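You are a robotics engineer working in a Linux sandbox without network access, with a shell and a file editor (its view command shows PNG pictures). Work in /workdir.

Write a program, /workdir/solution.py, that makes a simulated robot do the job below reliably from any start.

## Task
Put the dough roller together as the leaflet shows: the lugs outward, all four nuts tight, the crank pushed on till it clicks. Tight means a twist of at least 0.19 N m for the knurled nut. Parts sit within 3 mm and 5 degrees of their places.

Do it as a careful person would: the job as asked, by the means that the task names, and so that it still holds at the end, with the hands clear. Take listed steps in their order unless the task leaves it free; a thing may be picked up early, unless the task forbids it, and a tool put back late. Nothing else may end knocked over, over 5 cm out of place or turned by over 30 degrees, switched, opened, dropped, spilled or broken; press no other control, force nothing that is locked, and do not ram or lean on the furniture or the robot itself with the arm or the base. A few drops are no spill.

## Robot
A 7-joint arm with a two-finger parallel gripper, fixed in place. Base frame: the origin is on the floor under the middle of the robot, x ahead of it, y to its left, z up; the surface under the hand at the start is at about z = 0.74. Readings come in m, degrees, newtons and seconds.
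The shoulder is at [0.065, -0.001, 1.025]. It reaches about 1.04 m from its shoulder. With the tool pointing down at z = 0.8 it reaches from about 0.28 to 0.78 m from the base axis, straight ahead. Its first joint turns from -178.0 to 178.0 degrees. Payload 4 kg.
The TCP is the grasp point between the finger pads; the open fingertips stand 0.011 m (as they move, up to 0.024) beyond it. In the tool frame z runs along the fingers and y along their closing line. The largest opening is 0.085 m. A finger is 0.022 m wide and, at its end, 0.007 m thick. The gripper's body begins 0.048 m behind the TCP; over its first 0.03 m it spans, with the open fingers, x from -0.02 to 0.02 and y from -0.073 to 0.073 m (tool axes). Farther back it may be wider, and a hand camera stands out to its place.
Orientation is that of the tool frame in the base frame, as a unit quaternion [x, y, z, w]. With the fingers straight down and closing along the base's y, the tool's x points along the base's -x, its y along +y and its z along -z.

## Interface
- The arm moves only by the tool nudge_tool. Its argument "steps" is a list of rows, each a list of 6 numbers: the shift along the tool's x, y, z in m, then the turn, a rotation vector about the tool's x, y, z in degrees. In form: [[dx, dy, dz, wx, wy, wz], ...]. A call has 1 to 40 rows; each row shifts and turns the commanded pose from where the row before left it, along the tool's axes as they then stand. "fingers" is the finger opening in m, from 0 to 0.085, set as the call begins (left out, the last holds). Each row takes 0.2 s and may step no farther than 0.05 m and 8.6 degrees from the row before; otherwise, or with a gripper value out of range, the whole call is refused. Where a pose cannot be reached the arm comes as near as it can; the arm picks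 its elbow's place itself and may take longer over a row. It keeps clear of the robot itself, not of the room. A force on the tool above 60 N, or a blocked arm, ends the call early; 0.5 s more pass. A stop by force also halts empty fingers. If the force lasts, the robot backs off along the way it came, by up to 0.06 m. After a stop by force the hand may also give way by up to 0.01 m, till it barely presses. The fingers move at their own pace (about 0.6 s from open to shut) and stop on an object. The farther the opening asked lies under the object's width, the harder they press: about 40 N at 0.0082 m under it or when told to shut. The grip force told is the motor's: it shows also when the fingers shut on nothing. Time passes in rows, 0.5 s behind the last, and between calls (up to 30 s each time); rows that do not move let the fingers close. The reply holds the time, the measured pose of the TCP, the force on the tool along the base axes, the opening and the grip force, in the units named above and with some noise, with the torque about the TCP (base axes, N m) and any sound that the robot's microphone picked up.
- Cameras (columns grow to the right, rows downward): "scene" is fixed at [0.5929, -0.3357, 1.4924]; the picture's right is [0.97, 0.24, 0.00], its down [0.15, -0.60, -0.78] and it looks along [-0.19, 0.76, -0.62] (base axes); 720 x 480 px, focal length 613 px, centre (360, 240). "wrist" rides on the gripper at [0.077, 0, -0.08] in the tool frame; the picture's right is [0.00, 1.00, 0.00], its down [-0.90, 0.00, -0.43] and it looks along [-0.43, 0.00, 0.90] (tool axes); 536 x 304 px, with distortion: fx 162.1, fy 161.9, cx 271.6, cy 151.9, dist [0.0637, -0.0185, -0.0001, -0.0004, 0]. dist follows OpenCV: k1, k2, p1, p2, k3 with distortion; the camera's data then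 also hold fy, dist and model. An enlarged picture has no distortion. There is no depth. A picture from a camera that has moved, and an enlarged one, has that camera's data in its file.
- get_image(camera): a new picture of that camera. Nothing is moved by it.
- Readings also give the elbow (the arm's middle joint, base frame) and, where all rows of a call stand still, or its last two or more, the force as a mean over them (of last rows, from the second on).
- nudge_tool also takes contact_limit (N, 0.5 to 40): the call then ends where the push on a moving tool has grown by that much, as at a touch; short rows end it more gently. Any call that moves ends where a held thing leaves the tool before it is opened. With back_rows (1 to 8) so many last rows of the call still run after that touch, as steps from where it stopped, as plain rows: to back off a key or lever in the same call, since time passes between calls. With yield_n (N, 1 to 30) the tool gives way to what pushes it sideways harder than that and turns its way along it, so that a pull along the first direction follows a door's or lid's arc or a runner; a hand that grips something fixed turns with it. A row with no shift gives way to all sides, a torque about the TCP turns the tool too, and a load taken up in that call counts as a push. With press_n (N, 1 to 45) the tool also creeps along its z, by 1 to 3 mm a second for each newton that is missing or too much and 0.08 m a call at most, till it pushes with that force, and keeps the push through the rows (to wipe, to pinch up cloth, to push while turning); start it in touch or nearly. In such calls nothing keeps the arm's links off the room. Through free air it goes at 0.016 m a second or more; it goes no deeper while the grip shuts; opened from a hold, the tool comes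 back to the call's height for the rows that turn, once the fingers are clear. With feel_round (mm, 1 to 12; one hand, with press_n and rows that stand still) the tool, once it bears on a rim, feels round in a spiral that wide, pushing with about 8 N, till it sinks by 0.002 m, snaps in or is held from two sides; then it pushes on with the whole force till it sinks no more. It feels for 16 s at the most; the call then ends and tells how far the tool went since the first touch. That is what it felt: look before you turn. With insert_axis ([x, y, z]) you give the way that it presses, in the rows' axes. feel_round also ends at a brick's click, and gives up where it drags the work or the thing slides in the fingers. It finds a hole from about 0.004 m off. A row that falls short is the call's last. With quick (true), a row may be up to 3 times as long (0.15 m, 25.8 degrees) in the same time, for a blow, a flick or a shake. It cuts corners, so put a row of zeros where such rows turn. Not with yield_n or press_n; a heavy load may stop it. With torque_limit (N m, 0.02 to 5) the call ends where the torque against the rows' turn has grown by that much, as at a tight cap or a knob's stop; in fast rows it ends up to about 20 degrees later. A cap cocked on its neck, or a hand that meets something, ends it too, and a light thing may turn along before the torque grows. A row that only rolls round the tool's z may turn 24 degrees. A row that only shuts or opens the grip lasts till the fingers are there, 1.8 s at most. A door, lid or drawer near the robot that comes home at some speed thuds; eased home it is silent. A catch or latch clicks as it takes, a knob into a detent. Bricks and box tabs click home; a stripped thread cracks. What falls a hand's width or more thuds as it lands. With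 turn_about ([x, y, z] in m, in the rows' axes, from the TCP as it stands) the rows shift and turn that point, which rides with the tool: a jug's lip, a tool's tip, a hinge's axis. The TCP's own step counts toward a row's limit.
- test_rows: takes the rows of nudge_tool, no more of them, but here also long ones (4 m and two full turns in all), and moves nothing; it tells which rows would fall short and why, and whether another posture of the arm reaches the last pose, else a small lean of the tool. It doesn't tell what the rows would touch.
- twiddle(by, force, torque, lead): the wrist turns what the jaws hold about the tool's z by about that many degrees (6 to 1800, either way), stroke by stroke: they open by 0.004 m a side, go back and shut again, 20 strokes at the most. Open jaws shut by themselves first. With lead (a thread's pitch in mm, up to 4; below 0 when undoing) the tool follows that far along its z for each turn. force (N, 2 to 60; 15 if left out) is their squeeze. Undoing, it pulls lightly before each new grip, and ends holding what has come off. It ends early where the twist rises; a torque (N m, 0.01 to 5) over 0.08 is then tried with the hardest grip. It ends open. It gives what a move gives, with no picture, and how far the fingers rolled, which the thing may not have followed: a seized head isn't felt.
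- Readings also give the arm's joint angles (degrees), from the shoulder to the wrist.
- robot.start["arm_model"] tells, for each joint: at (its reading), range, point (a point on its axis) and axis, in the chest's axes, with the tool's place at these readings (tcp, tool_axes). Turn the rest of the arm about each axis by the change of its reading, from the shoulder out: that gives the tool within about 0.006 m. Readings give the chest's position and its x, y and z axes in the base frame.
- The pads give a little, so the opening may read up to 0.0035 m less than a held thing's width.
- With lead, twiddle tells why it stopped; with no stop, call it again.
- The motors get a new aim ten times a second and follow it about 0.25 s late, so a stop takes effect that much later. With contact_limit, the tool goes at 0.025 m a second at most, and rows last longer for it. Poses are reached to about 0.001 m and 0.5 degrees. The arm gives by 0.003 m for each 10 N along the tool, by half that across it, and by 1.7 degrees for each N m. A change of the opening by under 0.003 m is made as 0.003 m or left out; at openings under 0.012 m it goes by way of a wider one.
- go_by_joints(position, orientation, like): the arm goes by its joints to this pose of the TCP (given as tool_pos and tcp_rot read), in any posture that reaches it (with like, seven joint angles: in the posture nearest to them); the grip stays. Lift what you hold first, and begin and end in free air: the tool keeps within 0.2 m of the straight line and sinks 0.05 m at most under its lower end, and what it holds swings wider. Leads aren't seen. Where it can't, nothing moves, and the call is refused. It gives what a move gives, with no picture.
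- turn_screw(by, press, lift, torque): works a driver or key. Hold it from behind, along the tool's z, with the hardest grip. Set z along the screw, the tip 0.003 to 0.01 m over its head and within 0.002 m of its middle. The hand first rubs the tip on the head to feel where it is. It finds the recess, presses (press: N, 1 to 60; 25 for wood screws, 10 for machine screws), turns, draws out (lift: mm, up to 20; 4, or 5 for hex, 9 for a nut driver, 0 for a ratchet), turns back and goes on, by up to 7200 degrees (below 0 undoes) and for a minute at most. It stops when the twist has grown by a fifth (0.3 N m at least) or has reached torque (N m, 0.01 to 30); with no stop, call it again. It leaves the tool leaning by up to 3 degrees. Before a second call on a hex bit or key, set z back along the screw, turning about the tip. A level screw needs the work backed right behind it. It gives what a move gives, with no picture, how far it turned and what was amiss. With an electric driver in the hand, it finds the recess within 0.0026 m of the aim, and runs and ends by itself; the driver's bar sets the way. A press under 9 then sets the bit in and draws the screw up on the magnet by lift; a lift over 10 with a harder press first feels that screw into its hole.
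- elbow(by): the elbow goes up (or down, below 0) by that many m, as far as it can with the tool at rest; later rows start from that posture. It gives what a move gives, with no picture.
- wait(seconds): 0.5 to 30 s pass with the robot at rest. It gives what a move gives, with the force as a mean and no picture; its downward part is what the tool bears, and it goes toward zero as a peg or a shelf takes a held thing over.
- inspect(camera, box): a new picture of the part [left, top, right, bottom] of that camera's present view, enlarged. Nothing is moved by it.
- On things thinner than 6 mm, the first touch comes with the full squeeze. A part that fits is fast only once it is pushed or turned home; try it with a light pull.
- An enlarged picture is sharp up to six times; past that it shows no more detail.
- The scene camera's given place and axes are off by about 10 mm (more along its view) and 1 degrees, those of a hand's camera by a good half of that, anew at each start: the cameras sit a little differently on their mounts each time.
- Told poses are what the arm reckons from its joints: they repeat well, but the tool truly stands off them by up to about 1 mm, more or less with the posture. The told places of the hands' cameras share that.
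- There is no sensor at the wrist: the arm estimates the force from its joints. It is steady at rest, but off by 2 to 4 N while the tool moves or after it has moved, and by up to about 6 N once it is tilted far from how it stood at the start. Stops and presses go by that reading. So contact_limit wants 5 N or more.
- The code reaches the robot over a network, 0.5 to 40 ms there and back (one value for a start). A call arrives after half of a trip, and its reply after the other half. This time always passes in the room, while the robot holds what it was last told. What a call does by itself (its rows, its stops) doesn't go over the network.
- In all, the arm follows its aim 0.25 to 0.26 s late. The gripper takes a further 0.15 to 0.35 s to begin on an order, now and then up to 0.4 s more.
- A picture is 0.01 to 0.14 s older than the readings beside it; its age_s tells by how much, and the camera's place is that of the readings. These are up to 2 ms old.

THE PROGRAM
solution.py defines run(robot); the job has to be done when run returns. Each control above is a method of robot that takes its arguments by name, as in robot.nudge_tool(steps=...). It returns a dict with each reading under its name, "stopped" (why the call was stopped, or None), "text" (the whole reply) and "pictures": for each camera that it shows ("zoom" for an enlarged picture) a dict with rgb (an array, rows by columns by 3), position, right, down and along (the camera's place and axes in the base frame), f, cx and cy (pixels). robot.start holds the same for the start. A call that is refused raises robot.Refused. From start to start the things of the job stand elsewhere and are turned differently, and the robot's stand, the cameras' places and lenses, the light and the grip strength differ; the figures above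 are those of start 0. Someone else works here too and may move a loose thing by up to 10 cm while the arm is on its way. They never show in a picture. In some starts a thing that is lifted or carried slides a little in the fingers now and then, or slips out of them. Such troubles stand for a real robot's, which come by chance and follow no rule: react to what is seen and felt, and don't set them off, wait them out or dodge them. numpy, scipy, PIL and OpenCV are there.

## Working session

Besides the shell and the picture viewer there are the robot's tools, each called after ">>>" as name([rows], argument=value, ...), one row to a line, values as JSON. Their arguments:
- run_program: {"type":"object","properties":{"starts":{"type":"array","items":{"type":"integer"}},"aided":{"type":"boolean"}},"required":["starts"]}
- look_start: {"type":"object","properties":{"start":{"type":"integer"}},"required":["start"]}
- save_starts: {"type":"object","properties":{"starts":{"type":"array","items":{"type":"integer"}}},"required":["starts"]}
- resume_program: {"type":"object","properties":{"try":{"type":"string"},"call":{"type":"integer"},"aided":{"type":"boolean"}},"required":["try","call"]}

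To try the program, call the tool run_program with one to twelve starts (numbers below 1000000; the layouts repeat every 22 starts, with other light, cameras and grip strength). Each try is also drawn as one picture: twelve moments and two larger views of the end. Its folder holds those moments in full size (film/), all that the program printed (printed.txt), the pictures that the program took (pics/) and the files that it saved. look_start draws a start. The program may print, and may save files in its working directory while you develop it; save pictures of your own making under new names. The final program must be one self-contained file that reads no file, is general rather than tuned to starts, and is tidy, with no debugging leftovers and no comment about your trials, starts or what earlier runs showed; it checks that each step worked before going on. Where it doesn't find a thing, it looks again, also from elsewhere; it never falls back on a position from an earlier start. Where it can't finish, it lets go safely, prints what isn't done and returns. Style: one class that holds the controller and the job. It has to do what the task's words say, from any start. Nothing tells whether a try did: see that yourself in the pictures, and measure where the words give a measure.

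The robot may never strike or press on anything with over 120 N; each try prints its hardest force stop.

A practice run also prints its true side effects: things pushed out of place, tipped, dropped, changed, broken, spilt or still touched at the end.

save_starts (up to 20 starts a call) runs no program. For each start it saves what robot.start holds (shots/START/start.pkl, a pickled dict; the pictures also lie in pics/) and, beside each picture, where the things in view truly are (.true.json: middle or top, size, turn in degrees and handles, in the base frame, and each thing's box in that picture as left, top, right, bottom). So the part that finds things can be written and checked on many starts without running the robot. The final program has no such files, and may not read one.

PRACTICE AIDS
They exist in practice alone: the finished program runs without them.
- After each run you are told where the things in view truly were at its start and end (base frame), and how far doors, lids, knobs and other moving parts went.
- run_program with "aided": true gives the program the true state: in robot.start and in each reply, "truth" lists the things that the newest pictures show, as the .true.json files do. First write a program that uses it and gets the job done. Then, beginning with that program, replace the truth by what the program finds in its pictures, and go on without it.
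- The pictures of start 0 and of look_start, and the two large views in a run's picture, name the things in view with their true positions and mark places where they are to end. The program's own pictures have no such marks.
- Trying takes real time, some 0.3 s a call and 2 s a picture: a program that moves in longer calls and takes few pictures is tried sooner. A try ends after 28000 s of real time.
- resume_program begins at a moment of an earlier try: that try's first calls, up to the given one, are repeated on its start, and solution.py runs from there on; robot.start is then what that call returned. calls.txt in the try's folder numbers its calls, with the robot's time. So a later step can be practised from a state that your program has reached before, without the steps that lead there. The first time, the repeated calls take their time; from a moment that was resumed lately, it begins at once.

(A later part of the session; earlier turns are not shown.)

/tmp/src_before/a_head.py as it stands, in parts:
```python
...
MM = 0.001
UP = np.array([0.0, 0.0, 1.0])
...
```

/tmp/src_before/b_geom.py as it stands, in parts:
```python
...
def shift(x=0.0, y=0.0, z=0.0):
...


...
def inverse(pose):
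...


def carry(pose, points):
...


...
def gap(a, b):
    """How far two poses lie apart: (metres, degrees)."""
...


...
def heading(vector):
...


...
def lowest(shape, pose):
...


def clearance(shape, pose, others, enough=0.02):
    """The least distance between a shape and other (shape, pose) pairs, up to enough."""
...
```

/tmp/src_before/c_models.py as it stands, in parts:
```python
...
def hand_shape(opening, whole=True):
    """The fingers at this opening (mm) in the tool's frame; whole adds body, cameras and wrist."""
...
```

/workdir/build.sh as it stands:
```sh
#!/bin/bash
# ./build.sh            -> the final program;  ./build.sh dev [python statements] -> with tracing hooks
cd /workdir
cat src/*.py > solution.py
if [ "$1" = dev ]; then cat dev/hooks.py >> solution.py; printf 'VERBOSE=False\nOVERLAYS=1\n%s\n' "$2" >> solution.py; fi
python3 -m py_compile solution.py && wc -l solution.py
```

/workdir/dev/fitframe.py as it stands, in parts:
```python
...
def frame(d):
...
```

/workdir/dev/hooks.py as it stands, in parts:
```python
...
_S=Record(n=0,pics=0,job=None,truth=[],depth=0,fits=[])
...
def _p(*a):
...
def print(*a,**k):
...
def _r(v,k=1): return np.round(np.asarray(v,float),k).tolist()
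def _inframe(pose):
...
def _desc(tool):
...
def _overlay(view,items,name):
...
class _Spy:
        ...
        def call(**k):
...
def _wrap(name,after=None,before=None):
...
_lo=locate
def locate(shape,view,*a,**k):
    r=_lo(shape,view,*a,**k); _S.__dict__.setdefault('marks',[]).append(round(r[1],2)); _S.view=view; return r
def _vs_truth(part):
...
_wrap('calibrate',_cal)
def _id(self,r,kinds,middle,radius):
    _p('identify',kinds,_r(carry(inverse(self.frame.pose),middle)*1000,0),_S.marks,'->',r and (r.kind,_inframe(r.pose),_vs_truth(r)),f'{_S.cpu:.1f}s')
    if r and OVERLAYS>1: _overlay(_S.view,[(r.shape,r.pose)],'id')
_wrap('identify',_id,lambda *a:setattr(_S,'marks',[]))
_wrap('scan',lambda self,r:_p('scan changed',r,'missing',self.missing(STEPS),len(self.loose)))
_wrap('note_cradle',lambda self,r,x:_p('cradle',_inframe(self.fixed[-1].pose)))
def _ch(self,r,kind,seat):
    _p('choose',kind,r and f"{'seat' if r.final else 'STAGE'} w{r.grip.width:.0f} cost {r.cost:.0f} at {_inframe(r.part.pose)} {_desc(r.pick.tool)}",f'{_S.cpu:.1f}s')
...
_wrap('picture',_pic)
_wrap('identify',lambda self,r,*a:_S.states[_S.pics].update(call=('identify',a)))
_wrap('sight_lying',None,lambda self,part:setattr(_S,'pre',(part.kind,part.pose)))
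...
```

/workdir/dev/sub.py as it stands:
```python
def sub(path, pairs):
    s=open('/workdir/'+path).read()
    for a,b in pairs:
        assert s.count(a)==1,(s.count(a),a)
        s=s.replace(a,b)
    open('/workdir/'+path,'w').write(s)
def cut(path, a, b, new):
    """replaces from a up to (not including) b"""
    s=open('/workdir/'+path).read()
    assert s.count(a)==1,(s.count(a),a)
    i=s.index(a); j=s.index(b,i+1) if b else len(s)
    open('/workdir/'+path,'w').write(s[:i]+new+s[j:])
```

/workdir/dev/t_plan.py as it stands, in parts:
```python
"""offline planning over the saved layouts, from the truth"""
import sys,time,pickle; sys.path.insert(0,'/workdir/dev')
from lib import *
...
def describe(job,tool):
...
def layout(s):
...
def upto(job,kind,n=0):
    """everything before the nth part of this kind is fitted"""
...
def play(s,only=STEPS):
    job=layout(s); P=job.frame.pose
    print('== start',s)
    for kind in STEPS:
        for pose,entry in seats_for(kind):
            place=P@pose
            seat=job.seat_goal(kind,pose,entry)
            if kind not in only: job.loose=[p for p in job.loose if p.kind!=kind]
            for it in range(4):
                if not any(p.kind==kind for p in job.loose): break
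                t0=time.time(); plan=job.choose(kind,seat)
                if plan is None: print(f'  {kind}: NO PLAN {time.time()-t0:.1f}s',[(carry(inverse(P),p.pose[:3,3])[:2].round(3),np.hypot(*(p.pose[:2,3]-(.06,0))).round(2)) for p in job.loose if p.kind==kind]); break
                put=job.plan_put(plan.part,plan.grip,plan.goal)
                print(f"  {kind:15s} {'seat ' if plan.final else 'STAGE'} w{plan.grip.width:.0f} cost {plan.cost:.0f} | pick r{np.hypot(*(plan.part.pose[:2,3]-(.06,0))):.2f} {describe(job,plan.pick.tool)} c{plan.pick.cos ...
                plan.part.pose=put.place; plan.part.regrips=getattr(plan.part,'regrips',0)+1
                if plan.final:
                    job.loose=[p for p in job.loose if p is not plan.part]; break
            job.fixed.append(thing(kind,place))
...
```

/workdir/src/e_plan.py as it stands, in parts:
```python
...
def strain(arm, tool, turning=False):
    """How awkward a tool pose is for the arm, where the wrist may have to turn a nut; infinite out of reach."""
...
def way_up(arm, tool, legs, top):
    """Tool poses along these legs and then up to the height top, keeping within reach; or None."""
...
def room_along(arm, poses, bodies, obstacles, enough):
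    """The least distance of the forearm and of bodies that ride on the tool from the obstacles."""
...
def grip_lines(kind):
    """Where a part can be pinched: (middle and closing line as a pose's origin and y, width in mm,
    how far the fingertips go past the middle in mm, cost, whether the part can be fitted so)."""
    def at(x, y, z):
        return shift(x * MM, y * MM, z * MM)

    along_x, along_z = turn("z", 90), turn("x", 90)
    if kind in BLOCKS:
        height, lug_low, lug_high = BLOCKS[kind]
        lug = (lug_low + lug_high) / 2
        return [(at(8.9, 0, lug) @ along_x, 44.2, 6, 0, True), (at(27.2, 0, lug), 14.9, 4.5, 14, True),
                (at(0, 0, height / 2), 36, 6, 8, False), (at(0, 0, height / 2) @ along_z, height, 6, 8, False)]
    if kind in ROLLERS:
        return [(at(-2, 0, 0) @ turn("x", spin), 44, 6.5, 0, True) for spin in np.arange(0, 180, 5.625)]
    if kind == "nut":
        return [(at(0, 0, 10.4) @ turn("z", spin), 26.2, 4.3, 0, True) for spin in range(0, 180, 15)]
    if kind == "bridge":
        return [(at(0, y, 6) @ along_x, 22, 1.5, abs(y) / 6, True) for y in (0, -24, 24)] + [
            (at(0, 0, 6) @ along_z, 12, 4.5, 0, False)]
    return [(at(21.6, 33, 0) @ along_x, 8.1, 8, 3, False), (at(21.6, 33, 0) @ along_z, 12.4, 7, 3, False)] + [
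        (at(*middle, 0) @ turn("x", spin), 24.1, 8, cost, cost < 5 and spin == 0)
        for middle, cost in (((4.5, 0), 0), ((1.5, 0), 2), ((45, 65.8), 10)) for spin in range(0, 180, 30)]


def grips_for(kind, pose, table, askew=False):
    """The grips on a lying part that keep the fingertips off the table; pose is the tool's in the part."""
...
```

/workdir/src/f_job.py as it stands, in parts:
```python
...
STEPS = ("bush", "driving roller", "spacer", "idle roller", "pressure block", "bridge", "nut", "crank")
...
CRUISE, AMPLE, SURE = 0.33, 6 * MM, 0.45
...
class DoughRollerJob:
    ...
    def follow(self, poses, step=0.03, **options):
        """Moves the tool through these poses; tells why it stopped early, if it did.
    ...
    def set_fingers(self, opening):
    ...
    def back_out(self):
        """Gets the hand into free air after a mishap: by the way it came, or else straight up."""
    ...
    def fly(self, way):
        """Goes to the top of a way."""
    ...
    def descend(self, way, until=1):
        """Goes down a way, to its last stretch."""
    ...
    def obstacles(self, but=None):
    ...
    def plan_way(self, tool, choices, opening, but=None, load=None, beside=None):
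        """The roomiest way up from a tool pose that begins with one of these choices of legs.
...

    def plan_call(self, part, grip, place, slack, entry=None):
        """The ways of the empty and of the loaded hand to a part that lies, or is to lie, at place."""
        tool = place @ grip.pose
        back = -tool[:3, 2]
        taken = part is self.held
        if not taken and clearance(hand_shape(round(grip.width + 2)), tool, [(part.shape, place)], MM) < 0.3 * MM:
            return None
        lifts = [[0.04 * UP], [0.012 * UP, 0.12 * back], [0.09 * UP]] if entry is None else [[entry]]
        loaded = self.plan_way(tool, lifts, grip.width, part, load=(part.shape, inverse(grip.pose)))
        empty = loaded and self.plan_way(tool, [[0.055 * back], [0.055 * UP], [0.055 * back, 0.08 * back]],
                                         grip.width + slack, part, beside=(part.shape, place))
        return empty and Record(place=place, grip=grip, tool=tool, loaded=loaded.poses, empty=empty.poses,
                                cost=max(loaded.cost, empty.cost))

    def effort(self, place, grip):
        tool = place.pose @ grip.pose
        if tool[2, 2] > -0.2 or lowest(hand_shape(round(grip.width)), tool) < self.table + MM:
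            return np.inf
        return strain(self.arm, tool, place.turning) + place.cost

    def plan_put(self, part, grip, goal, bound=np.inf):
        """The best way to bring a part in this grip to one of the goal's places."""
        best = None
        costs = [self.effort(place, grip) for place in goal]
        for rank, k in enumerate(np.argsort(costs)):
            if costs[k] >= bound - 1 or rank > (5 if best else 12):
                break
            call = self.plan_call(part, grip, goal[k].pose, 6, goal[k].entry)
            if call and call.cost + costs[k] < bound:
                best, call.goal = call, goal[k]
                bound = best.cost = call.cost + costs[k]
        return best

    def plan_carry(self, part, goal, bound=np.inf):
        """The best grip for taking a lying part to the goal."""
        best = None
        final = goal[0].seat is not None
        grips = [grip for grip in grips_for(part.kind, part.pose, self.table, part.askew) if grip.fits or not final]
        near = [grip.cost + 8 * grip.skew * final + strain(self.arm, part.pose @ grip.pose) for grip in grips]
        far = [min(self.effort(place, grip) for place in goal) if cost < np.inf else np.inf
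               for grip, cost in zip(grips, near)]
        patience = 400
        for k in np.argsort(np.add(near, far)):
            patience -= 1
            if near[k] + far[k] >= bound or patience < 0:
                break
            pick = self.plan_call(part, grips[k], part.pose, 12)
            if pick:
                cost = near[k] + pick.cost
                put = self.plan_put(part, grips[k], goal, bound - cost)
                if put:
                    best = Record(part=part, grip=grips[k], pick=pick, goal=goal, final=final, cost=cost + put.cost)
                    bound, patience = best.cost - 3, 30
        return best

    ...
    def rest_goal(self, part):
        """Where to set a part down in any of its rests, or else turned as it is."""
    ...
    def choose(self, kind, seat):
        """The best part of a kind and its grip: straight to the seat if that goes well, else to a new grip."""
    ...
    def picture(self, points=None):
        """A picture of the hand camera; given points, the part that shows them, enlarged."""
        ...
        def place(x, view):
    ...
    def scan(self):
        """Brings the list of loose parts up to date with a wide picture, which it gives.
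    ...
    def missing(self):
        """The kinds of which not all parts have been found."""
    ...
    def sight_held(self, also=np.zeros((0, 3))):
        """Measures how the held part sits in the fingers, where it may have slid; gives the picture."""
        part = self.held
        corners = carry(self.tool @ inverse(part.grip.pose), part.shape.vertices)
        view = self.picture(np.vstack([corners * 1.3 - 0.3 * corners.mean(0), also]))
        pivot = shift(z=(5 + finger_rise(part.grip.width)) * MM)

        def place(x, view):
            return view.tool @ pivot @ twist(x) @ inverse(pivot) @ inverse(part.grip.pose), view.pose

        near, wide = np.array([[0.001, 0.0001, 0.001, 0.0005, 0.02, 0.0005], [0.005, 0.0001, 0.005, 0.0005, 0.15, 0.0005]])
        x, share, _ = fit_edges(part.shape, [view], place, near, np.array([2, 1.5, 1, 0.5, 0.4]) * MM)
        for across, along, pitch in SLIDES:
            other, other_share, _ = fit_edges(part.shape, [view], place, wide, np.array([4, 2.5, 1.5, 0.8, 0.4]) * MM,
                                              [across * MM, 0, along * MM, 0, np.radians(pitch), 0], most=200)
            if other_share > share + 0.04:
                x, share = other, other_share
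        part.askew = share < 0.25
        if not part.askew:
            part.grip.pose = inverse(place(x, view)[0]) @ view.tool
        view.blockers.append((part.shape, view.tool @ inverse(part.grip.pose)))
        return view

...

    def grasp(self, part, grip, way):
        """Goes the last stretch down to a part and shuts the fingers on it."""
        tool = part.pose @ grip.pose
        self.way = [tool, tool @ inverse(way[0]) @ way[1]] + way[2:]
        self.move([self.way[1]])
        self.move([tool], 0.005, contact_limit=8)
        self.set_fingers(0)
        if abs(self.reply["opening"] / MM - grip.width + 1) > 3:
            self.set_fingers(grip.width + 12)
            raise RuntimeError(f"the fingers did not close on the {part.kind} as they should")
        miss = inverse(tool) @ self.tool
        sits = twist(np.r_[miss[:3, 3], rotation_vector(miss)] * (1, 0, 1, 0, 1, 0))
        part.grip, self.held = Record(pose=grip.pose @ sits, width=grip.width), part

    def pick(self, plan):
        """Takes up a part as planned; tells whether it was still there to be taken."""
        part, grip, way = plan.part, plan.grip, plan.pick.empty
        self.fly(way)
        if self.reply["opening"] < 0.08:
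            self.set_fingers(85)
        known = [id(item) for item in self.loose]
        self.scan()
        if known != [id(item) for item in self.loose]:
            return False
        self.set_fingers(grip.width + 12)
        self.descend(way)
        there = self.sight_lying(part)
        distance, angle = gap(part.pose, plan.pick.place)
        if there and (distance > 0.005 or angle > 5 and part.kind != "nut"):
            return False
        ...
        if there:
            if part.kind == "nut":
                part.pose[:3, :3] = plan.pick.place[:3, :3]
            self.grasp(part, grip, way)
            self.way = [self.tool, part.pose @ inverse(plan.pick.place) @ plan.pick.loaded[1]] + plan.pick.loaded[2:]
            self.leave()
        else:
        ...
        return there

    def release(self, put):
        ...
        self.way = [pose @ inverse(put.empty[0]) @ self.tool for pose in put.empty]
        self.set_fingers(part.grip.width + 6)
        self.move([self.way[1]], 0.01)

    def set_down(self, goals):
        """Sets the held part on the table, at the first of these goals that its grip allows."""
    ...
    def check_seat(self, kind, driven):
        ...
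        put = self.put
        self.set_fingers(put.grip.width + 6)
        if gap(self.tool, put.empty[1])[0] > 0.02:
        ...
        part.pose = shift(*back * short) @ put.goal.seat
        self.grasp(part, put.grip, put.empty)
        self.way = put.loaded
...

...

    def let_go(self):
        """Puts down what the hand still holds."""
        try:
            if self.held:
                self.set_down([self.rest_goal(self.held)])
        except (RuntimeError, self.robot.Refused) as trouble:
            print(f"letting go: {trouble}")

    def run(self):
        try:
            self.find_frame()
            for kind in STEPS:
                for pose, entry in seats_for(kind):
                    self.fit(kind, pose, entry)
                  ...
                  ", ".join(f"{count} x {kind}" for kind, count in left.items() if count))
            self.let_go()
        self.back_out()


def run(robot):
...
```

```bash
cd /workdir && cat > /tmp/ed.py <<'EOF'
import sys; sys.path.insert(0,'/workdir/dev')
from sub import *
P='src/f_job.py'
sub(P,[
("""        known = [id(item) for item in self.loose]
        self.scan()
        if known != [id(item) for item in self.loose]:
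""","""        known = list(self.loose)
        self.scan()
        if list(map(id, known)) != list(map(id, self.loose)):
"""),
("""        \"\"\"Measures how the held part sits in the fingers, where it may have slid; gives the picture.\"\"\"
""","""        \"\"\"Measures how the held part sits in the fingers, where it may have slid; gives the picture.

        A part that cannot be made out there counts as askew.
        \"\"\"
"""),
])
cut(P,"    def let_go(self):","    def run(self):",'''    def let_go(self):
        """Puts down what the hand holds: at a free spot, else on whatever lies under it."""
        try:
            self.set_down([self.rest_goal(self.held)])
        except (RuntimeError, self.robot.Refused) as trouble:
            print(f"letting go: {trouble}")
            self.back_out()
        if self.held:
            self.held, self.way = None, []
            self.follow([shift(z=self.table - self.tool[2, 3]) @ self.tool], contact_limit=6)
            self.set_fingers(self.reply["opening"] / MM + 12)

''')
sub(P,[("""            self.let_go()
""","""            if self.held:
                self.let_go()
""")])
H='dev/hooks.py'
sub(H,[
("""def locate(shape,view,*a,**k):
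    r=_lo(shape,view,*a,**k); _S.__dict__.setdefault('marks',[]).append(round(r[1],2)); _S.view=view; return r""",
"""def locate(shape,views,*a,**k):
    r=_lo(shape,views,*a,**k); _S.__dict__.setdefault('marks',[]).append([round(q[1],2) for q in r[:3]]); _S.view=views[0]; return r"""),
("""def _id(self,r,kinds,middle,radius):
    _p('identify',kinds,_r(carry(inverse(self.frame.pose),middle)*1000,0),_S.marks,'->',r and (r.kind,_inframe(r.pose),_vs_truth(r)),f'{_S.cpu:.1f}s')
    if r and OVERLAYS>1: _overlay(_S.view,[(r.shape,r.pose)],'id')
_wrap('identify',_id,lambda *a:setattr(_S,'marks',[]))
_wrap('scan',lambda self,r:_p('scan changed',r,'missing',self.missing(STEPS),len(self.loose)))
_wrap('note_cradle',lambda self,r,x:_p('cradle',_inframe(self.fixed[-1].pose)))
""","""def _id(self,r,kinds,middle,radius,views):
    _p('recognise',len(views),kinds,_r(carry(inverse(self.frame.pose),middle)*1000,0),_S.marks,'->',r and (r.kind,_inframe(r.pose),_vs_truth(r)),f'{_S.cpu:.1f}s')
    if r and (OVERLAYS>1 or len(views)>1):
        for i,v in enumerate(views): _overlay(v,[(r.shape,r.pose)],f'id{i}')
_wrap('recognise',_id,lambda *a:setattr(_S,'marks',[]))
_wrap('scan',lambda self,r:(_S.pre_scan!=len(self.loose) or self.missing()) and _p('scan',_S.pre_scan,'->',len(self.loose),'missing',self.missing()),lambda self:setattr(_S,'pre_scan',len(self.loose)))
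_wrap('search',lambda self,r:_p('searched; unfound',self.unfound,[(t.kind,_inframe(t.pose)) for t in self.fixed if t.kind in ('cradle','leaflet')]),lambda self:_p('search',self.missing(),'mishap',self.mishap is not None and _r(carry(inverse(self.frame.pose),self.mishap)*1000,0)))
_wrap('set_down',lambda self,r,goals:_p('set down',self.loose[-1].kind,_inframe(self.loose[-1].pose),_desc(self.way[0])))
"""),
("_wrap('identify',lambda self,r,*a:_S.states[_S.pics].update(call=('identify',a)))","_wrap('recognise',lambda self,r,*a:_S.states[_S.pics].update(call=('recognise',a[:3],len(a[3]))))"),
])
sub('dev/t_plan.py',[("plan.part.regrips=getattr(plan.part,'regrips',0)+1","plan.part.regrips+=1")])
EOF
python3 /tmp/ed.py && ./build.sh dev; (timeout 500 python3 dev/t_plan.py 4 spacer & timeout 500 python3 dev/t_plan.py 2 bridge; wait)
```

```text
1831 solution.py
== start 2
  bridge          seat  w22 cost 30 | pick r0.29 lean 5->98 j4 135 j7 -3 c0 | put lean 5->90 j4 95 j7 -17 c25 | 4.2s
== start 4
  spacer          STAGE w44 cost 36 | pick r0.38 lean 0->109 j4 119 j7 -46 c0 | put lean 0->65 j4 95 j7 -84 c35 | 11.8s
  spacer          seat  w44 cost 53 | pick r0.72 lean 5->-116 j4 36 j7 -26 c0 | put lean 5->-90 j4 87 j7 -24 c51 | 2.7s
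  spacer          seat  w44 cost 6 | pick r0.51 lean 0->65 j4 95 j7 -84 c0 | put lean 0->-180 j4 90 j7 2 c4 | 0.3s
  bridge: NO PLAN 11.3s [(array([-0.134,  0.059]), np.float64(0.52))]
```

```bash
cd /workdir && cat > /tmp/t.py <<'EOF'
import sys; sys.path.insert(0,'/workdir/dev'); sys.argv=sys.argv[:1]
from t_plan import *
job=layout(4); seat=upto(job,'spacer',0)
plan=job.choose('spacer',seat); put=job.plan_put(plan.part,plan.grip,plan.goal)
print(plan.final,plan.cost,put.goal.cost)
part=plan.part; part.pose=put.place
p=job.plan_carry(part,seat); print(p and p.cost)
if p: 
    q=job.plan_put(part,p.grip,seat); print(describe(job,p.pick.tool),p.pick.cost,p.grip.cost,describe(job,q.tool),q.cost,q.goal.cost)
for g in grips_for('spacer',part.pose,job.table):
    if g.fits:
        q=job.plan_put(part,g,seat)
        if q: 
            c=job.plan_call(part,g,part.pose,12)
            print(g.width,round(g.cost,1),round(q.cost),describe(job,q.tool),round(strain(job.arm,part.pose@g.pose),1),c and c.cost)
EOF
timeout 500 python3 /tmp/t.py
```

```text
False 36.44412401782283 32.55130614641257
53.39647673737866
lean 0->155 j4 95 j7 96 0.0 0.0 lean 0->90 j4 80 j7 -22 50.514582276245875 49.0
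44.2 0.0 70 lean 25->90 j4 44 j7 -17 5.4 0.0
44.2 0.0 61 lean 20->90 j4 52 j7 -17 4.8 0.0
44.2 0.0 56 lean 15->90 j4 60 j7 -18 4.3 0.0
44.2 0.0 52 lean 10->90 j4 67 j7 -18 3.8 0.0
44.2 0.0 51 lean 5->90 j4 74 j7 -20 3.4 0.0
44.2 0.0 51 lean 0->90 j4 80 j7 -22 2.9 0.0
44.2 0.0 51 lean 5->-90 j4 87 j7 -24 3.9 0.0
44.2 0.0 52 lean 10->-90 j4 92 j7 -28 4.9 0.0
44.2 0.0 56 lean 15->-90 j4 98 j7 -33 5.8 0.0
44.2 0.0 62 lean 20->-90 j4 104 j7 -41 6.8 0.0
44.2 0.0 71 lean 25->-90 j4 109 j7 -55 7.7 0.0
44.2 0.0 68 lean 30->-90 j4 114 j7 -77 8.5 0.0
44.2 0.0 68 lean 35->-90 j4 118 j7 -108 9.4 0.0
44.2 0.0 73 lean 40->-90 j4 123 j7 45 10.2 0.0
44.2 0.0 83 lean 45->-90 j4 126 j7 28 11.1 0.0
44.2 0.0 55 lean 0->-0 j4 80 j7 158 2.5 0.0
44.2 0.0 55 lean 5->90 j4 74 j7 160 3.5 0.0
44.2 0.0 56 lean 10->90 j4 67 j7 162 4.6 0.0
44.2 0.0 60 lean 15->90 j4 60 j7 162 5.6 0.0
44.2 0.0 65 lean 20->90 j4 52 j7 163 6.6 0.0
44.2 0.0 74 lean 25->90 j4 44 j7 163 7.5 0.0
44.2 0.0 87 lean 45->-90 j4 126 j7 -152 7.8 0.0
44.2 0.0 76 lean 40->-90 j4 123 j7 -135 7.2 0.0
44.2 0.0 67 lean 35->-90 j4 118 j7 72 6.5 0.0
44.2 0.0 69 lean 30->-90 j4 114 j7 103 5.9 0.0
44.2 0.0 73 lean 25->-90 j4 109 j7 125 5.2 0.0
44.2 0.0 65 lean 20->-90 j4 104 j7 139 4.6 0.0
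44.2 0.0 60 lean 15->-90 j4 98 j7 147 4.1 0.0
44.2 0.0 56 lean 10->-90 j4 92 j7 152 3.5 0.0
44.2 0.0 55 lean 5->-90 j4 87 j7 156 3.0 0.0
14.9 14.0 66 lean 5->-0 j4 81 j7 -108 0.9 0.0
14.9 14.0 54 lean 0->-0 j4 79 j7 -113 0.2 0.0
14.9 14.0 17 lean 5->180 j4 77 j7 -118 1.0 0.0
14.9 14.0 6 lean 10->180 j4 74 j7 -123 1.8 0.0
14.9 14.0 6 lean 15->180 j4 70 j7 -126 5.8 0.0
14.9 14.0 7 lean 20->180 j4 67 j7 -129 11.2 0.0
14.9 14.0 8 lean 25->180 j4 63 j7 -132 8.8 0.0
14.9 14.0 9 lean 30->180 j4 59 j7 -133 4.9 0.0
14.9 14.0 10 lean 35->180 j4 55 j7 -134 5.3 0.0
14.9 14.0 10 lean 40->180 j4 51 j7 -135 inf None
14.9 14.0 11 lean 45->180 j4 46 j7 -135 inf None
14.9 14.0 12 lean 50->180 j4 42 j7 -135 inf None
14.9 28.7 53 lean 0->-90 j4 79 j7 67 inf None
14.9 28.6 65 lean 5->-0 j4 81 j7 72 inf None
14.9 23.4 9 lean 50->180 j4 42 j7 45 inf None
14.9 24.4 8 lean 45->-180 j4 46 j7 45 inf None
14.9 25.2 7 lean 40->180 j4 51 j7 45 inf None
14.9 26.0 7 lean 35->180 j4 55 j7 46 inf None
14.9 26.7 6 lean 30->180 j4 59 j7 47 inf None
14.9 27.3 5 lean 25->-180 j4 63 j7 48 13.2 None
14.9 27.8 5 lean 20->-180 j4 67 j7 51 13.2 None
14.9 28.2 4 lean 15->-180 j4 70 j7 54 inf None
14.9 28.4 4 lean 10->-180 j4 74 j7 57 inf None
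14.9 28.6 16 lean 5->-180 j4 77 j7 62 inf None
```

>>> look_start(start=2)

```text
clock: 0.0
tool_pos: [0.3197, 0.2749, 1.141]
tcp_rot: [0.0, 1.0, 0.0, 0.0]
wrist_force: [0.0, 0.0, 0.0]
torque: [0.0, 0.0, 0.0]
opening: 0.0851
grip_force: 0.0
joint angles: [46.5, 8.7, 0.1, 79.5, 0.0, 91.7, 133.6]
elbow: [0.108, 0.043, 1.4409]
chest position: [0.0, -0.0001, 1.0247]
chest axes: [[1.0, 0.0, 0.0], [0.0, 1.0, 0.0], [0.0, 0.0, 1.0]]
pictures: runs/016_start2/pics/000_scene.png, runs/016_start2/pics/000_wrist.png
```

View /workdir/runs/016_start2/pics/000_scene.png

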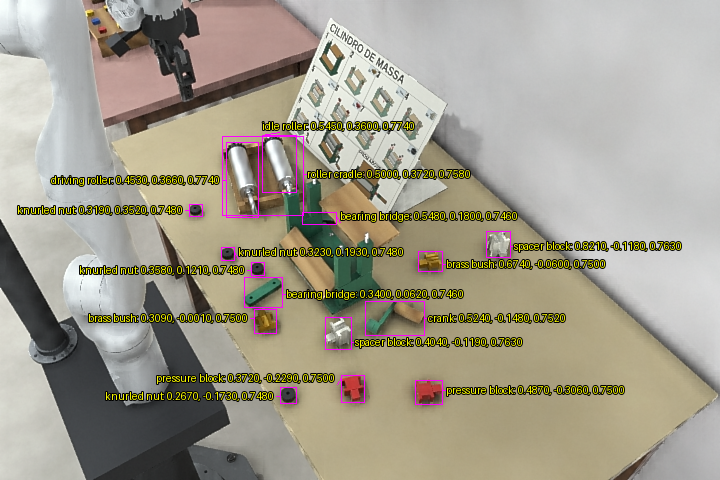

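```bash
cd /workdir && python3 - <<'EOF'
import sys; sys.path.insert(0,'/workdir/dev')
from sub import *
sub('src/f_job.py',[("bound, patience = best.cost - 3, 30","bound, patience = best.cost - 3, max(30, 4 * best.cost)")])
EOF
ls runs; cat > /tmp/t.py <<'EOF'
import sys; sys.path.insert(0,'/workdir/dev'); sys.argv=sys.argv[:1]
from t_plan import *
for s in range(20):
    job=layout(s); P=job.frame.pose
    L=[]
    for p in job.loose:
        r=inverse(P)@p.pose; c=clearance(p.shape,p.pose,[(job.frame.shape,P)],0.2)
        if c<0.045: L.append(f"{p.kind} {np.round(r[:2,3]*1000)} yaw {heading(r[:3,0]):.0f} c{c*1000:.0f}")
    print(s,np.round(P[:2,3],2),round(heading(P[:3,0])),L)
EOF
python3 /tmp/t.py
```

```text
002_start0
003_start0
004_start0
005_start2
006_start2
007_start0
008_start0
009_start0
010_start0
011_start0
012_start0
012_start1
013_start0
013_start3
013_start4
013_start5
013_start6
013_start7
014_start28
014_start6
015_start28
015_start6
016_start2
0 [0.38 0.45] -45 ['bush [164.  89.] yaw 140 c39', 'spacer [ 111. -127.] yaw -75 c32', 'nut [-147. -103.] yaw 163 c43']
1 [0.35 0.42] -45 ['pressure block [ 124. -128.] yaw -174 c43', 'bridge [-167.   81.] yaw -8 c45', 'nut [126.  93.] yaw -18 c22']
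2 [0.49 0.05] -90 ['spacer [166. -76.] yaw -92 c36', 'bridge [-134.   59.] yaw -38 c6', 'bridge [ -16. -149.] yaw 8 c39', 'crank [170. -14.] yaw 26 c39']
3 [0.31 0.45] -45 ['bush [170. -25.] yaw 83 c36', 'spacer [  96. -123.] yaw 145 c24']
4 [0.35 0.42] -45 ['nut [ 133. -111.] yaw -160 c39', 'crank [120.  83.] yaw -1 c12']
5 [0.59 0.05] -90 ['pressure block [  50. -122.] yaw -120 c25', 'bridge [-155.    9.] yaw 156 c18', 'nut [ 126. -115.] yaw 38 c40']
6 [ 0.31 -0.46] -135 []
7 [ 0.49 -0.25] -90 ['spacer [119. 107.] yaw 108 c23', 'nut [-166.   41.] yaw 9 c41', 'nut [  53. -106.] yaw 0 c25']
8 [0.45 0.31] -45 ['pressure block [154.  -7.] yaw -10 c23', 'nut [153.  44.] yaw 6 c28']
9 [0.44 0.3 ] -90 ['bush [ -22. -110.] yaw 1 c23', 'pressure block [ 115. -120.] yaw -39 c28', 'pressure block [185.  29.] yaw 138 c37', 'nut [-137.  -66.] yaw -32 c12']
10 [ 0.44 -0.4 ] -90 ['spacer [ -1. -99.] yaw -77 c10', 'spacer [ 116. -109.] yaw 148 c20', 'nut [-155.   94.] yaw 120 c42']
11 [0.45 0.38] -45 ['bush [  76. -143.] yaw -34 c38', 'pressure block [179. -80.] yaw 161 c37', 'nut [143.  68.] yaw -71 c19']
12 [0.42 0.34] -45 ['pressure block [175.  75.] yaw -119 c31', 'bridge [ -56. -117.] yaw -106 c28']
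13 [0.59 0.05] -90 ['driving roller [-243.  -99.] yaw 14 c10', 'nut [166.  32.] yaw 75 c41']
14 [0.53 0.3 ] -45 ['spacer [155.  60.] yaw -155 c15', 'pressure block [158. -64.] yaw -24 c29', 'nut [  22. -120.] yaw 175 c39']
15 [0.54 0.1 ] -90 ['spacer [147. -95.] yaw 20 c28', 'pressure block [175.  76.] yaw -153 c33', 'bridge [-160.  -96.] yaw 4 c38', 'nut [-155.  -22.] yaw 3 c30', 'nut [   8. -100.] yaw 95 c21']
16 [ 0.35 -0.49] -180 ['driving roller [-290.   -7.] yaw -16 c39', 'nut [141. -75.] yaw 170 c19', 'nut [109.  98.] yaw 126 c25']
17 [0.39 0.38] -45 ['spacer [167.  -9.] yaw 156 c24', 'pressure block [190. -69.] yaw -52 c43', 'nut [  35. -115.] yaw 165 c34', 'crank [129.  72.] yaw 8 c18']
18 [0.59 0.35] -90 ['bush [ 148. -124.] yaw 71 c37', 'pressure block [196. -18.] yaw 126 c45', 'driving roller [-255.  -83.] yaw 1 c19', 'idle roller [-256.    7.] yaw 1 c38', 'bridge [ -14. -125.] yaw 95 c42', 'nut [  62. -112.] yaw 123 c30', 'nut [148.  99.] yaw 94 c41']
19 [0.45 0.38] -45 ['pressure block [187.  44.] yaw -147 c42', 'nut [ -36. -115.] yaw 157 c33']
```

```bash
cd /workdir && cat > /tmp/t.py <<'EOF'
import sys; sys.path.insert(0,'/workdir/dev'); sys.argv=sys.argv[:1]
from t_plan import *
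job=layout(2); seat=upto(job,'bridge',0); P=job.frame.pose
part=[p for p in job.loose if p.kind=='bridge' and (inverse(P)@p.pose)[0,3]<-.1][0]
print([(t.kind,np.round((inverse(P)@t.pose)[:3,3]*1000),round(heading((inverse(P)@t.pose)[:3,0]))) for t in job.fixed[:3]])
for g in grips_for('bridge',part.pose,job.table):
    tool=part.pose@g.pose; st=strain(job.arm,tool)
    if st<np.inf:
        cs={t.kind:round(clearance(hand_shape(34),tool,[(t.shape,t.pose)])*1000,1) for t in job.fixed+job.loose if t is not part}
        if min(cs.values())>-3:
            c=job.plan_call(part,g,part.pose,12)
            print(np.round(g.pose[:3,3]*1000),round(g.cost),describe(job,tool),{k:v for k,v in cs.items() if v<20},'self',round(clearance(hand_shape(24),tool,[(part.shape,part.pose)],.002)*1000,1),c and round(c.cost))
EOF
python3 /tmp/t.py
```

```text
[('frame', array([0., 0., 0.]), 0), ('leaflet', array([-280.,  200.,    0.]), 0), ('cradle', array([-326.,   12.,    0.]), -15)]
[  0. -13.  28.] 4 lean 35->-128 j4 106 j7 43 {'frame': np.float64(0.9), 'cradle': np.float64(5.2), 'driving roller': np.float64(2.2)} self 1.0 None
[  0. -13.  28.] 5 lean 35->-128 j4 106 j7 -137 {'frame': np.float64(0.9), 'cradle': np.float64(14.0), 'driving roller': np.float64(2.2)} self 1.0 None
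[  0. -15.  28.] 6 lean 40->-128 j4 107 j7 -145 {'frame': np.float64(2.2), 'cradle': np.float64(10.7), 'driving roller': np.float64(8.9)} self 1.0 None
[  0. -16.  27.] 8 lean 45->-128 j4 107 j7 -151 {'frame': np.float64(2.7), 'cradle': np.float64(8.6), 'driving roller': np.float64(14.3)} self 1.0 None
[  0. -17.  26.] 9 lean 50->-128 j4 107 j7 -157 {'frame': np.float64(2.8), 'cradle': np.float64(5.8)} self 1.0 None
[ -0. -19.  25.] 10 lean 55->-128 j4 106 j7 -161 {'frame': np.float64(2.8), 'cradle': np.float64(0.8)} self 1.0 None
[ -0. -37.  28.] 22 lean 35->-128 j4 107 j7 42 {'frame': np.float64(9.7), 'cradle': np.float64(0.7)} self 1.0 None
[ -0. -35.  28.] 22 lean 30->-128 j4 106 j7 51 {'frame': np.float64(8.8), 'cradle': np.float64(4.8), 'driving roller': np.float64(15.8)} self 1.0 None
[ -0. -34.  29.] 23 lean 25->-128 j4 105 j7 62 {'frame': np.float64(6.4), 'cradle': np.float64(7.0), 'driving roller': np.float64(9.8)} self 1.0 None
[ -0. -32.  29.] 23 lean 20->-128 j4 103 j7 75 {'frame': np.float64(3.1), 'cradle': np.float64(10.2), 'driving roller': np.float64(3.5), 'idle roller': np.float64(19.3)} self 1.0 None
[ -0. -32.  29.] 5 lean 20->-128 j4 103 j7 -105 {'frame': np.float64(3.1), 'cradle': np.float64(10.2), 'driving roller': np.float64(3.5), 'idle roller': np.float64(19.3)} self 1.0 None
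[ -0. -34.  29.] 6 lean 25->-128 j4 105 j7 -118 {'frame': np.float64(6.4), 'cradle': np.float64(7.0), 'driving roller': np.float64(9.8)} self 1.0 None
[ -0. -35.  28.] 7 lean 30->-128 j4 106 j7 -129 {'frame': np.float64(8.8), 'cradle': np.float64(4.8), 'driving roller': np.float64(15.8)} self 1.0 None
[ -0. -37.  28.] 8 lean 35->-128 j4 107 j7 -138 {'frame': np.float64(9.7), 'cradle': np.float64(3.3)} self 1.0 None
[ -0. -39.  28.] 8 lean 40->-128 j4 107 j7 -146 {'frame': np.float64(10.5), 'cradle': np.float64(1.6)} self 1.0 None
[ -0. -40.  27.] 9 lean 45->-128 j4 107 j7 -152 {'frame': np.float64(11.4), 'cradle': np.float64(-0.1)} self 1.0 None
[ -0. -41.  26.] 9 lean 50->-128 j4 107 j7 -157 {'frame': np.float64(12.1), 'cradle': np.float64(-0.3)} self 1.0 None
[-0. 40. 27.] 9 lean 45->52 j4 39 j7 144 {'frame': np.float64(0.2)} self 1.0 None
[-0. 41. 26.] 9 lean 50->52 j4 30 j7 143 {'frame': np.float64(2.7)} self 1.0 None
```

```bash
cd /workdir && cat >> /tmp/t.py <<'EOF'
print('----')
for g in grips_for('bridge',part.pose,job.table):
    tool=part.pose@g.pose
    if strain(job.arm,tool)<np.inf and abs(g.pose[1,3]+.035)<.002 and g.cost<10:
        back=-tool[:3,2]; print(describe(job,tool))
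        for name,op,ch in (('loaded',22,[[0.04 * UP], [0.012 * UP, 0.12 * back], [0.09 * UP]]),('empty',34,[[0.055 * back], [0.055 * UP], [0.055 * back, 0.08 * back]])):
            for legs in ch:
                poses=way_up(job.arm,tool,legs,job.table+CRUISE)
                if poses is None: print(name,'no way'); continue
                r={t.kind:round(room_along(job.arm,poses,[(hand_shape(op),np.eye(4))],[(t.shape,t.pose)],.006)*1000,1) for t in job.fixed+job.loose if t is not part}
                l={t.kind:round(room_along(job.arm,poses[1:],[(part.shape,inverse(g.pose))],[(t.shape,t.pose)],.006)*1000,1) for t in job.fixed+job.loose if t is not part}
                print('  ',name,{k:float(v) for k,v in r.items() if v<6},{k:float(v) for k,v in l.items() if v<6} if name=='loaded' else '',lowest(hand_shape(op),tool)-job.table)
EOF
python3 /tmp/t.py | sed -n '/----/,$p'
```

```text
----
lean 25->-128 j4 105 j7 -118
   loaded {'driving roller': 5.2, 'idle roller': 5.3} {} 0.0020000000000000018
   loaded {'driving roller': 5.1} {} 0.0020000000000000018
   loaded {'driving roller': 4.9, 'idle roller': 5.3} {} 0.0020000000000000018
   empty {}  0.0028139441487537997
   empty {'driving roller': 3.5, 'idle roller': 3.5}  0.0028139441487537997
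   empty {}  0.0028139441487537997
lean 30->-128 j4 106 j7 -129
   loaded {} {} 0.0020000000000000018
   loaded {} {} 0.0020000000000000018
   loaded {} {} 0.0020000000000000018
   empty {'cradle': 4.8}  0.002777767023703137
   empty {'cradle': 4.8, 'driving roller': 5.9}  0.002777767023703137
   empty {'cradle': 4.8}  0.002777767023703137
```

```bash
cd /workdir && cat >> /tmp/t.py <<'EOF'
print('====')
for g in grips_for('bridge',part.pose,job.table):
    tool=part.pose@g.pose
    if strain(job.arm,tool)<np.inf and abs(g.pose[1,3]+.035)<.002 and g.cost<10:
        back=-tool[:3,2]
        print(job.plan_way(tool,[[0.04*UP]],22,part) is None, job.plan_way(tool,[[0.04*UP]],22,part,load=(part.shape,inverse(g.pose))) is None,
        job.plan_way(tool,[[0.055*back]],34,part) is None,job.plan_way(tool,[[0.055*back]],34,part,beside=(part.shape,part.pose)) is None, job.plan_call(part,g,part.pose,12) is None)
        poses=way_up(job.arm,tool,[0.04*UP],job.table+CRUISE)
        print(room_along(job.arm,poses,[(hand_shape(22),np.eye(4))],job.obstacles(part),AMPLE), [(t.kind,round(room_along(job.arm,poses,[(hand_shape(22),np.eye(4))],[(t.shape,t.pose)],.02)*1000,1)) for t in job.fixed+job.loose if t is not part])
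EOF
python3 /tmp/t.py | sed -n '/====/,$p'
```

```text
====
True True True True True
-0.004994636444096746 [('frame', np.float64(6.5)), ('leaflet', 20.0), ('cradle', np.float64(9.7)), ('bush', np.float64(-5.0)), ('bush', 20.0), ('driving roller', np.float64(5.2)), ('spacer', np.float64(-0.7)), ('spacer', 20.0), ('idle roller', np.float64(5.3)), ('pressure block', np.float64(-3.0)), ('pressure block', 20.0), ('bridge', 20.0), ('nut', 20.0), ('nut', 20.0), ('nut', 20.0), ('nut', 20.0), ('crank', 20.0)]
True True True True True
-0.002989873464956506 [('frame', np.float64(9.7)), ('leaflet', 20.0), ('cradle', np.float64(7.8)), ('bush', np.float64(-3.0)), ('bush', 20.0), ('driving roller', np.float64(7.8)), ('spacer', np.float64(-1.5)), ('spacer', 20.0), ('idle roller', np.float64(8.1)), ('pressure block', np.float64(-1.8)), ('pressure block', 20.0), ('bridge', 20.0), ('nut', 20.0), ('nut', 20.0), ('nut', 20.0), ('nut', 20.0), ('crank', 20.0)]
```

```bash
cd /workdir && python3 - <<'EOF'
import sys; sys.path.insert(0,'/workdir/dev')
from sub import *
sub('src/e_plan.py',[("abs(y) / 6, True) for y in (0, -24, 24)] + [","abs(y) / 6, abs(y) < 30) for y in (0, -24, 24, -36, 36)] + [")])
EOF
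cat > /tmp/t.py <<'EOF'
import sys; sys.path.insert(0,'/workdir/dev'); sys.argv=sys.argv[:1]
from t_plan import *
job=layout(2); seat=upto(job,'bridge',0); P=job.frame.pose
part=[p for p in job.loose if p.kind=='bridge' and (inverse(P)@p.pose)[0,3]<-.1][0]
for g in grips_for('bridge',part.pose,job.table):
    tool=part.pose@g.pose; st=strain(job.arm,tool)
    if st<np.inf:
        for slack in (12,6):
            c=job.plan_call(part,g,part.pose,slack)
            if c: print(slack,np.round(g.pose[:3,3]*1000),round(g.cost),describe(job,tool),round(c.cost))
EOF
python3 /tmp/t.py
```

```text
6 [ -0. -40.  27.] 9 lean 45->-128 j4 107 j7 -152 16
6 [ -0. -41.  26.] 9 lean 50->-128 j4 107 j7 -157 28
12 [ -0. -47.  28.] 33 lean 30->-128 j4 106 j7 50 25
6 [ -0. -47.  28.] 33 lean 30->-128 j4 106 j7 50 25
12 [ -0. -47.  28.] 9 lean 30->-128 j4 106 j7 -130 25
6 [ -0. -47.  28.] 9 lean 30->-128 j4 106 j7 -130 25
12 [  0. -49.  28.] 10 lean 35->-128 j4 107 j7 -139 5
6 [  0. -49.  28.] 10 lean 35->-128 j4 107 j7 -139 1
12 [  0. -51.  28.] 10 lean 40->-128 j4 107 j7 -146 8
6 [  0. -51.  28.] 10 lean 40->-128 j4 107 j7 -146 8
```

```bash
cd /workdir && python3 - <<'EOF'
import sys; sys.path.insert(0,'/workdir/dev')
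from sub import *
P='src/f_job.py'
cut(P,"    def plan_call(","    def effort(",'''    def plan_call(self, part, grip, place, slacks, entry=None):
        """The ways of the empty and of the loaded hand to a part that lies, or is to lie, at place.

        slacks are by how much the empty fingers may be wider than the part (mm), the preferred first.
        """
        tool = place @ grip.pose
        back = -tool[:3, 2]
        taken = part is self.held
        if not taken and clearance(hand_shape(round(grip.width + 2)), tool, [(part.shape, place)], MM) < 0.3 * MM:
            return None
        lifts = [[0.04 * UP], [0.012 * UP, 0.12 * back], [0.09 * UP]] if entry is None else [[entry]]
        loaded = self.plan_way(tool, lifts, grip.width, part, load=(part.shape, inverse(grip.pose)))
        for slack in slacks if loaded else ():
            empty = self.plan_way(tool, [[0.055 * back], [0.055 * UP], [0.055 * back, 0.08 * back]],
                                  grip.width + slack, part, beside=(part.shape, place))
            if empty:
                return Record(place=place, grip=grip, tool=tool, loaded=loaded.poses, empty=empty.poses,
                              opening=grip.width + slack, cost=max(loaded.cost, empty.cost) + slacks[0] - slack)
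        return None

''')
sub(P,[("self.plan_call(part, grip, goal[k].pose, 6, goal[k].entry)","self.plan_call(part, grip, goal[k].pose, (6,), goal[k].entry)"),
("self.plan_call(part, grips[k], part.pose, 12)","self.plan_call(part, grips[k], part.pose, (12, 6))"),
("""    def grasp(self, part, grip, way):
        \"\"\"Goes the last stretch down to a part and shuts the fingers on it.\"\"\"
        tool = part.pose @ grip.pose
""","""    def grasp(self, part, call):
        \"\"\"Goes the last stretch down to a part and shuts the fingers on it.\"\"\"
        grip, way = call.grip, call.empty
        tool = part.pose @ grip.pose
"""),
("""            self.set_fingers(grip.width + 12)
            raise""","""            self.set_fingers(call.opening)
            raise"""),
("""        part, grip, way = plan.part, plan.grip, plan.pick.empty
        self.fly(way)
""","""        part, call = plan.part, plan.pick
        self.fly(call.empty)
"""),
("""        self.set_fingers(grip.width + 12)
        self.descend(way)
""","""        self.set_fingers(call.opening)
        self.descend(call.empty)
"""),
("distance, angle = gap(part.pose, plan.pick.place)","distance, angle = gap(part.pose, call.place)"),
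("""plan.pick.place[:3, :3]
            self.grasp(part, grip, way)
            self.way = [self.tool, part.pose @ inverse(plan.pick.place) @ plan.pick.loaded[1]] + plan.pick.loaded[2:]
""","""call.place[:3, :3]
            self.grasp(part, call)
            self.way = [self.tool, part.pose @ inverse(call.place) @ call.loaded[1]] + call.loaded[2:]
"""),
("self.set_fingers(part.grip.width + 6)","self.set_fingers(put.opening)"),
("self.set_fingers(put.grip.width + 6)","self.set_fingers(put.opening)"),
("self.grasp(part, put.grip, put.empty)","self.grasp(part, put)"),
])
EOF
./build.sh dev; grep -n "plan.grip\|put.grip" src/f_job.py; timeout 500 python3 dev/t_plan.py 2 bridge
```

```text
1838 solution.py
== start 2
  bridge          seat  w22 cost 30 | pick r0.29 lean 5->98 j4 135 j7 -3 c0 | put lean 5->90 j4 95 j7 -17 c25 | 2.8s
  bridge          STAGE w22 cost 32 | pick r0.52 lean 35->-128 j4 107 j7 -139 c5 | put lean 35->-140 j4 136 j7 2 c9 | 5.8s
  bridge          seat  w22 cost 3 | pick r0.50 lean 0->130 j4 95 j7 -19 c0 | put lean 0->180 j4 100 j7 7 c3 | 0.2s
```

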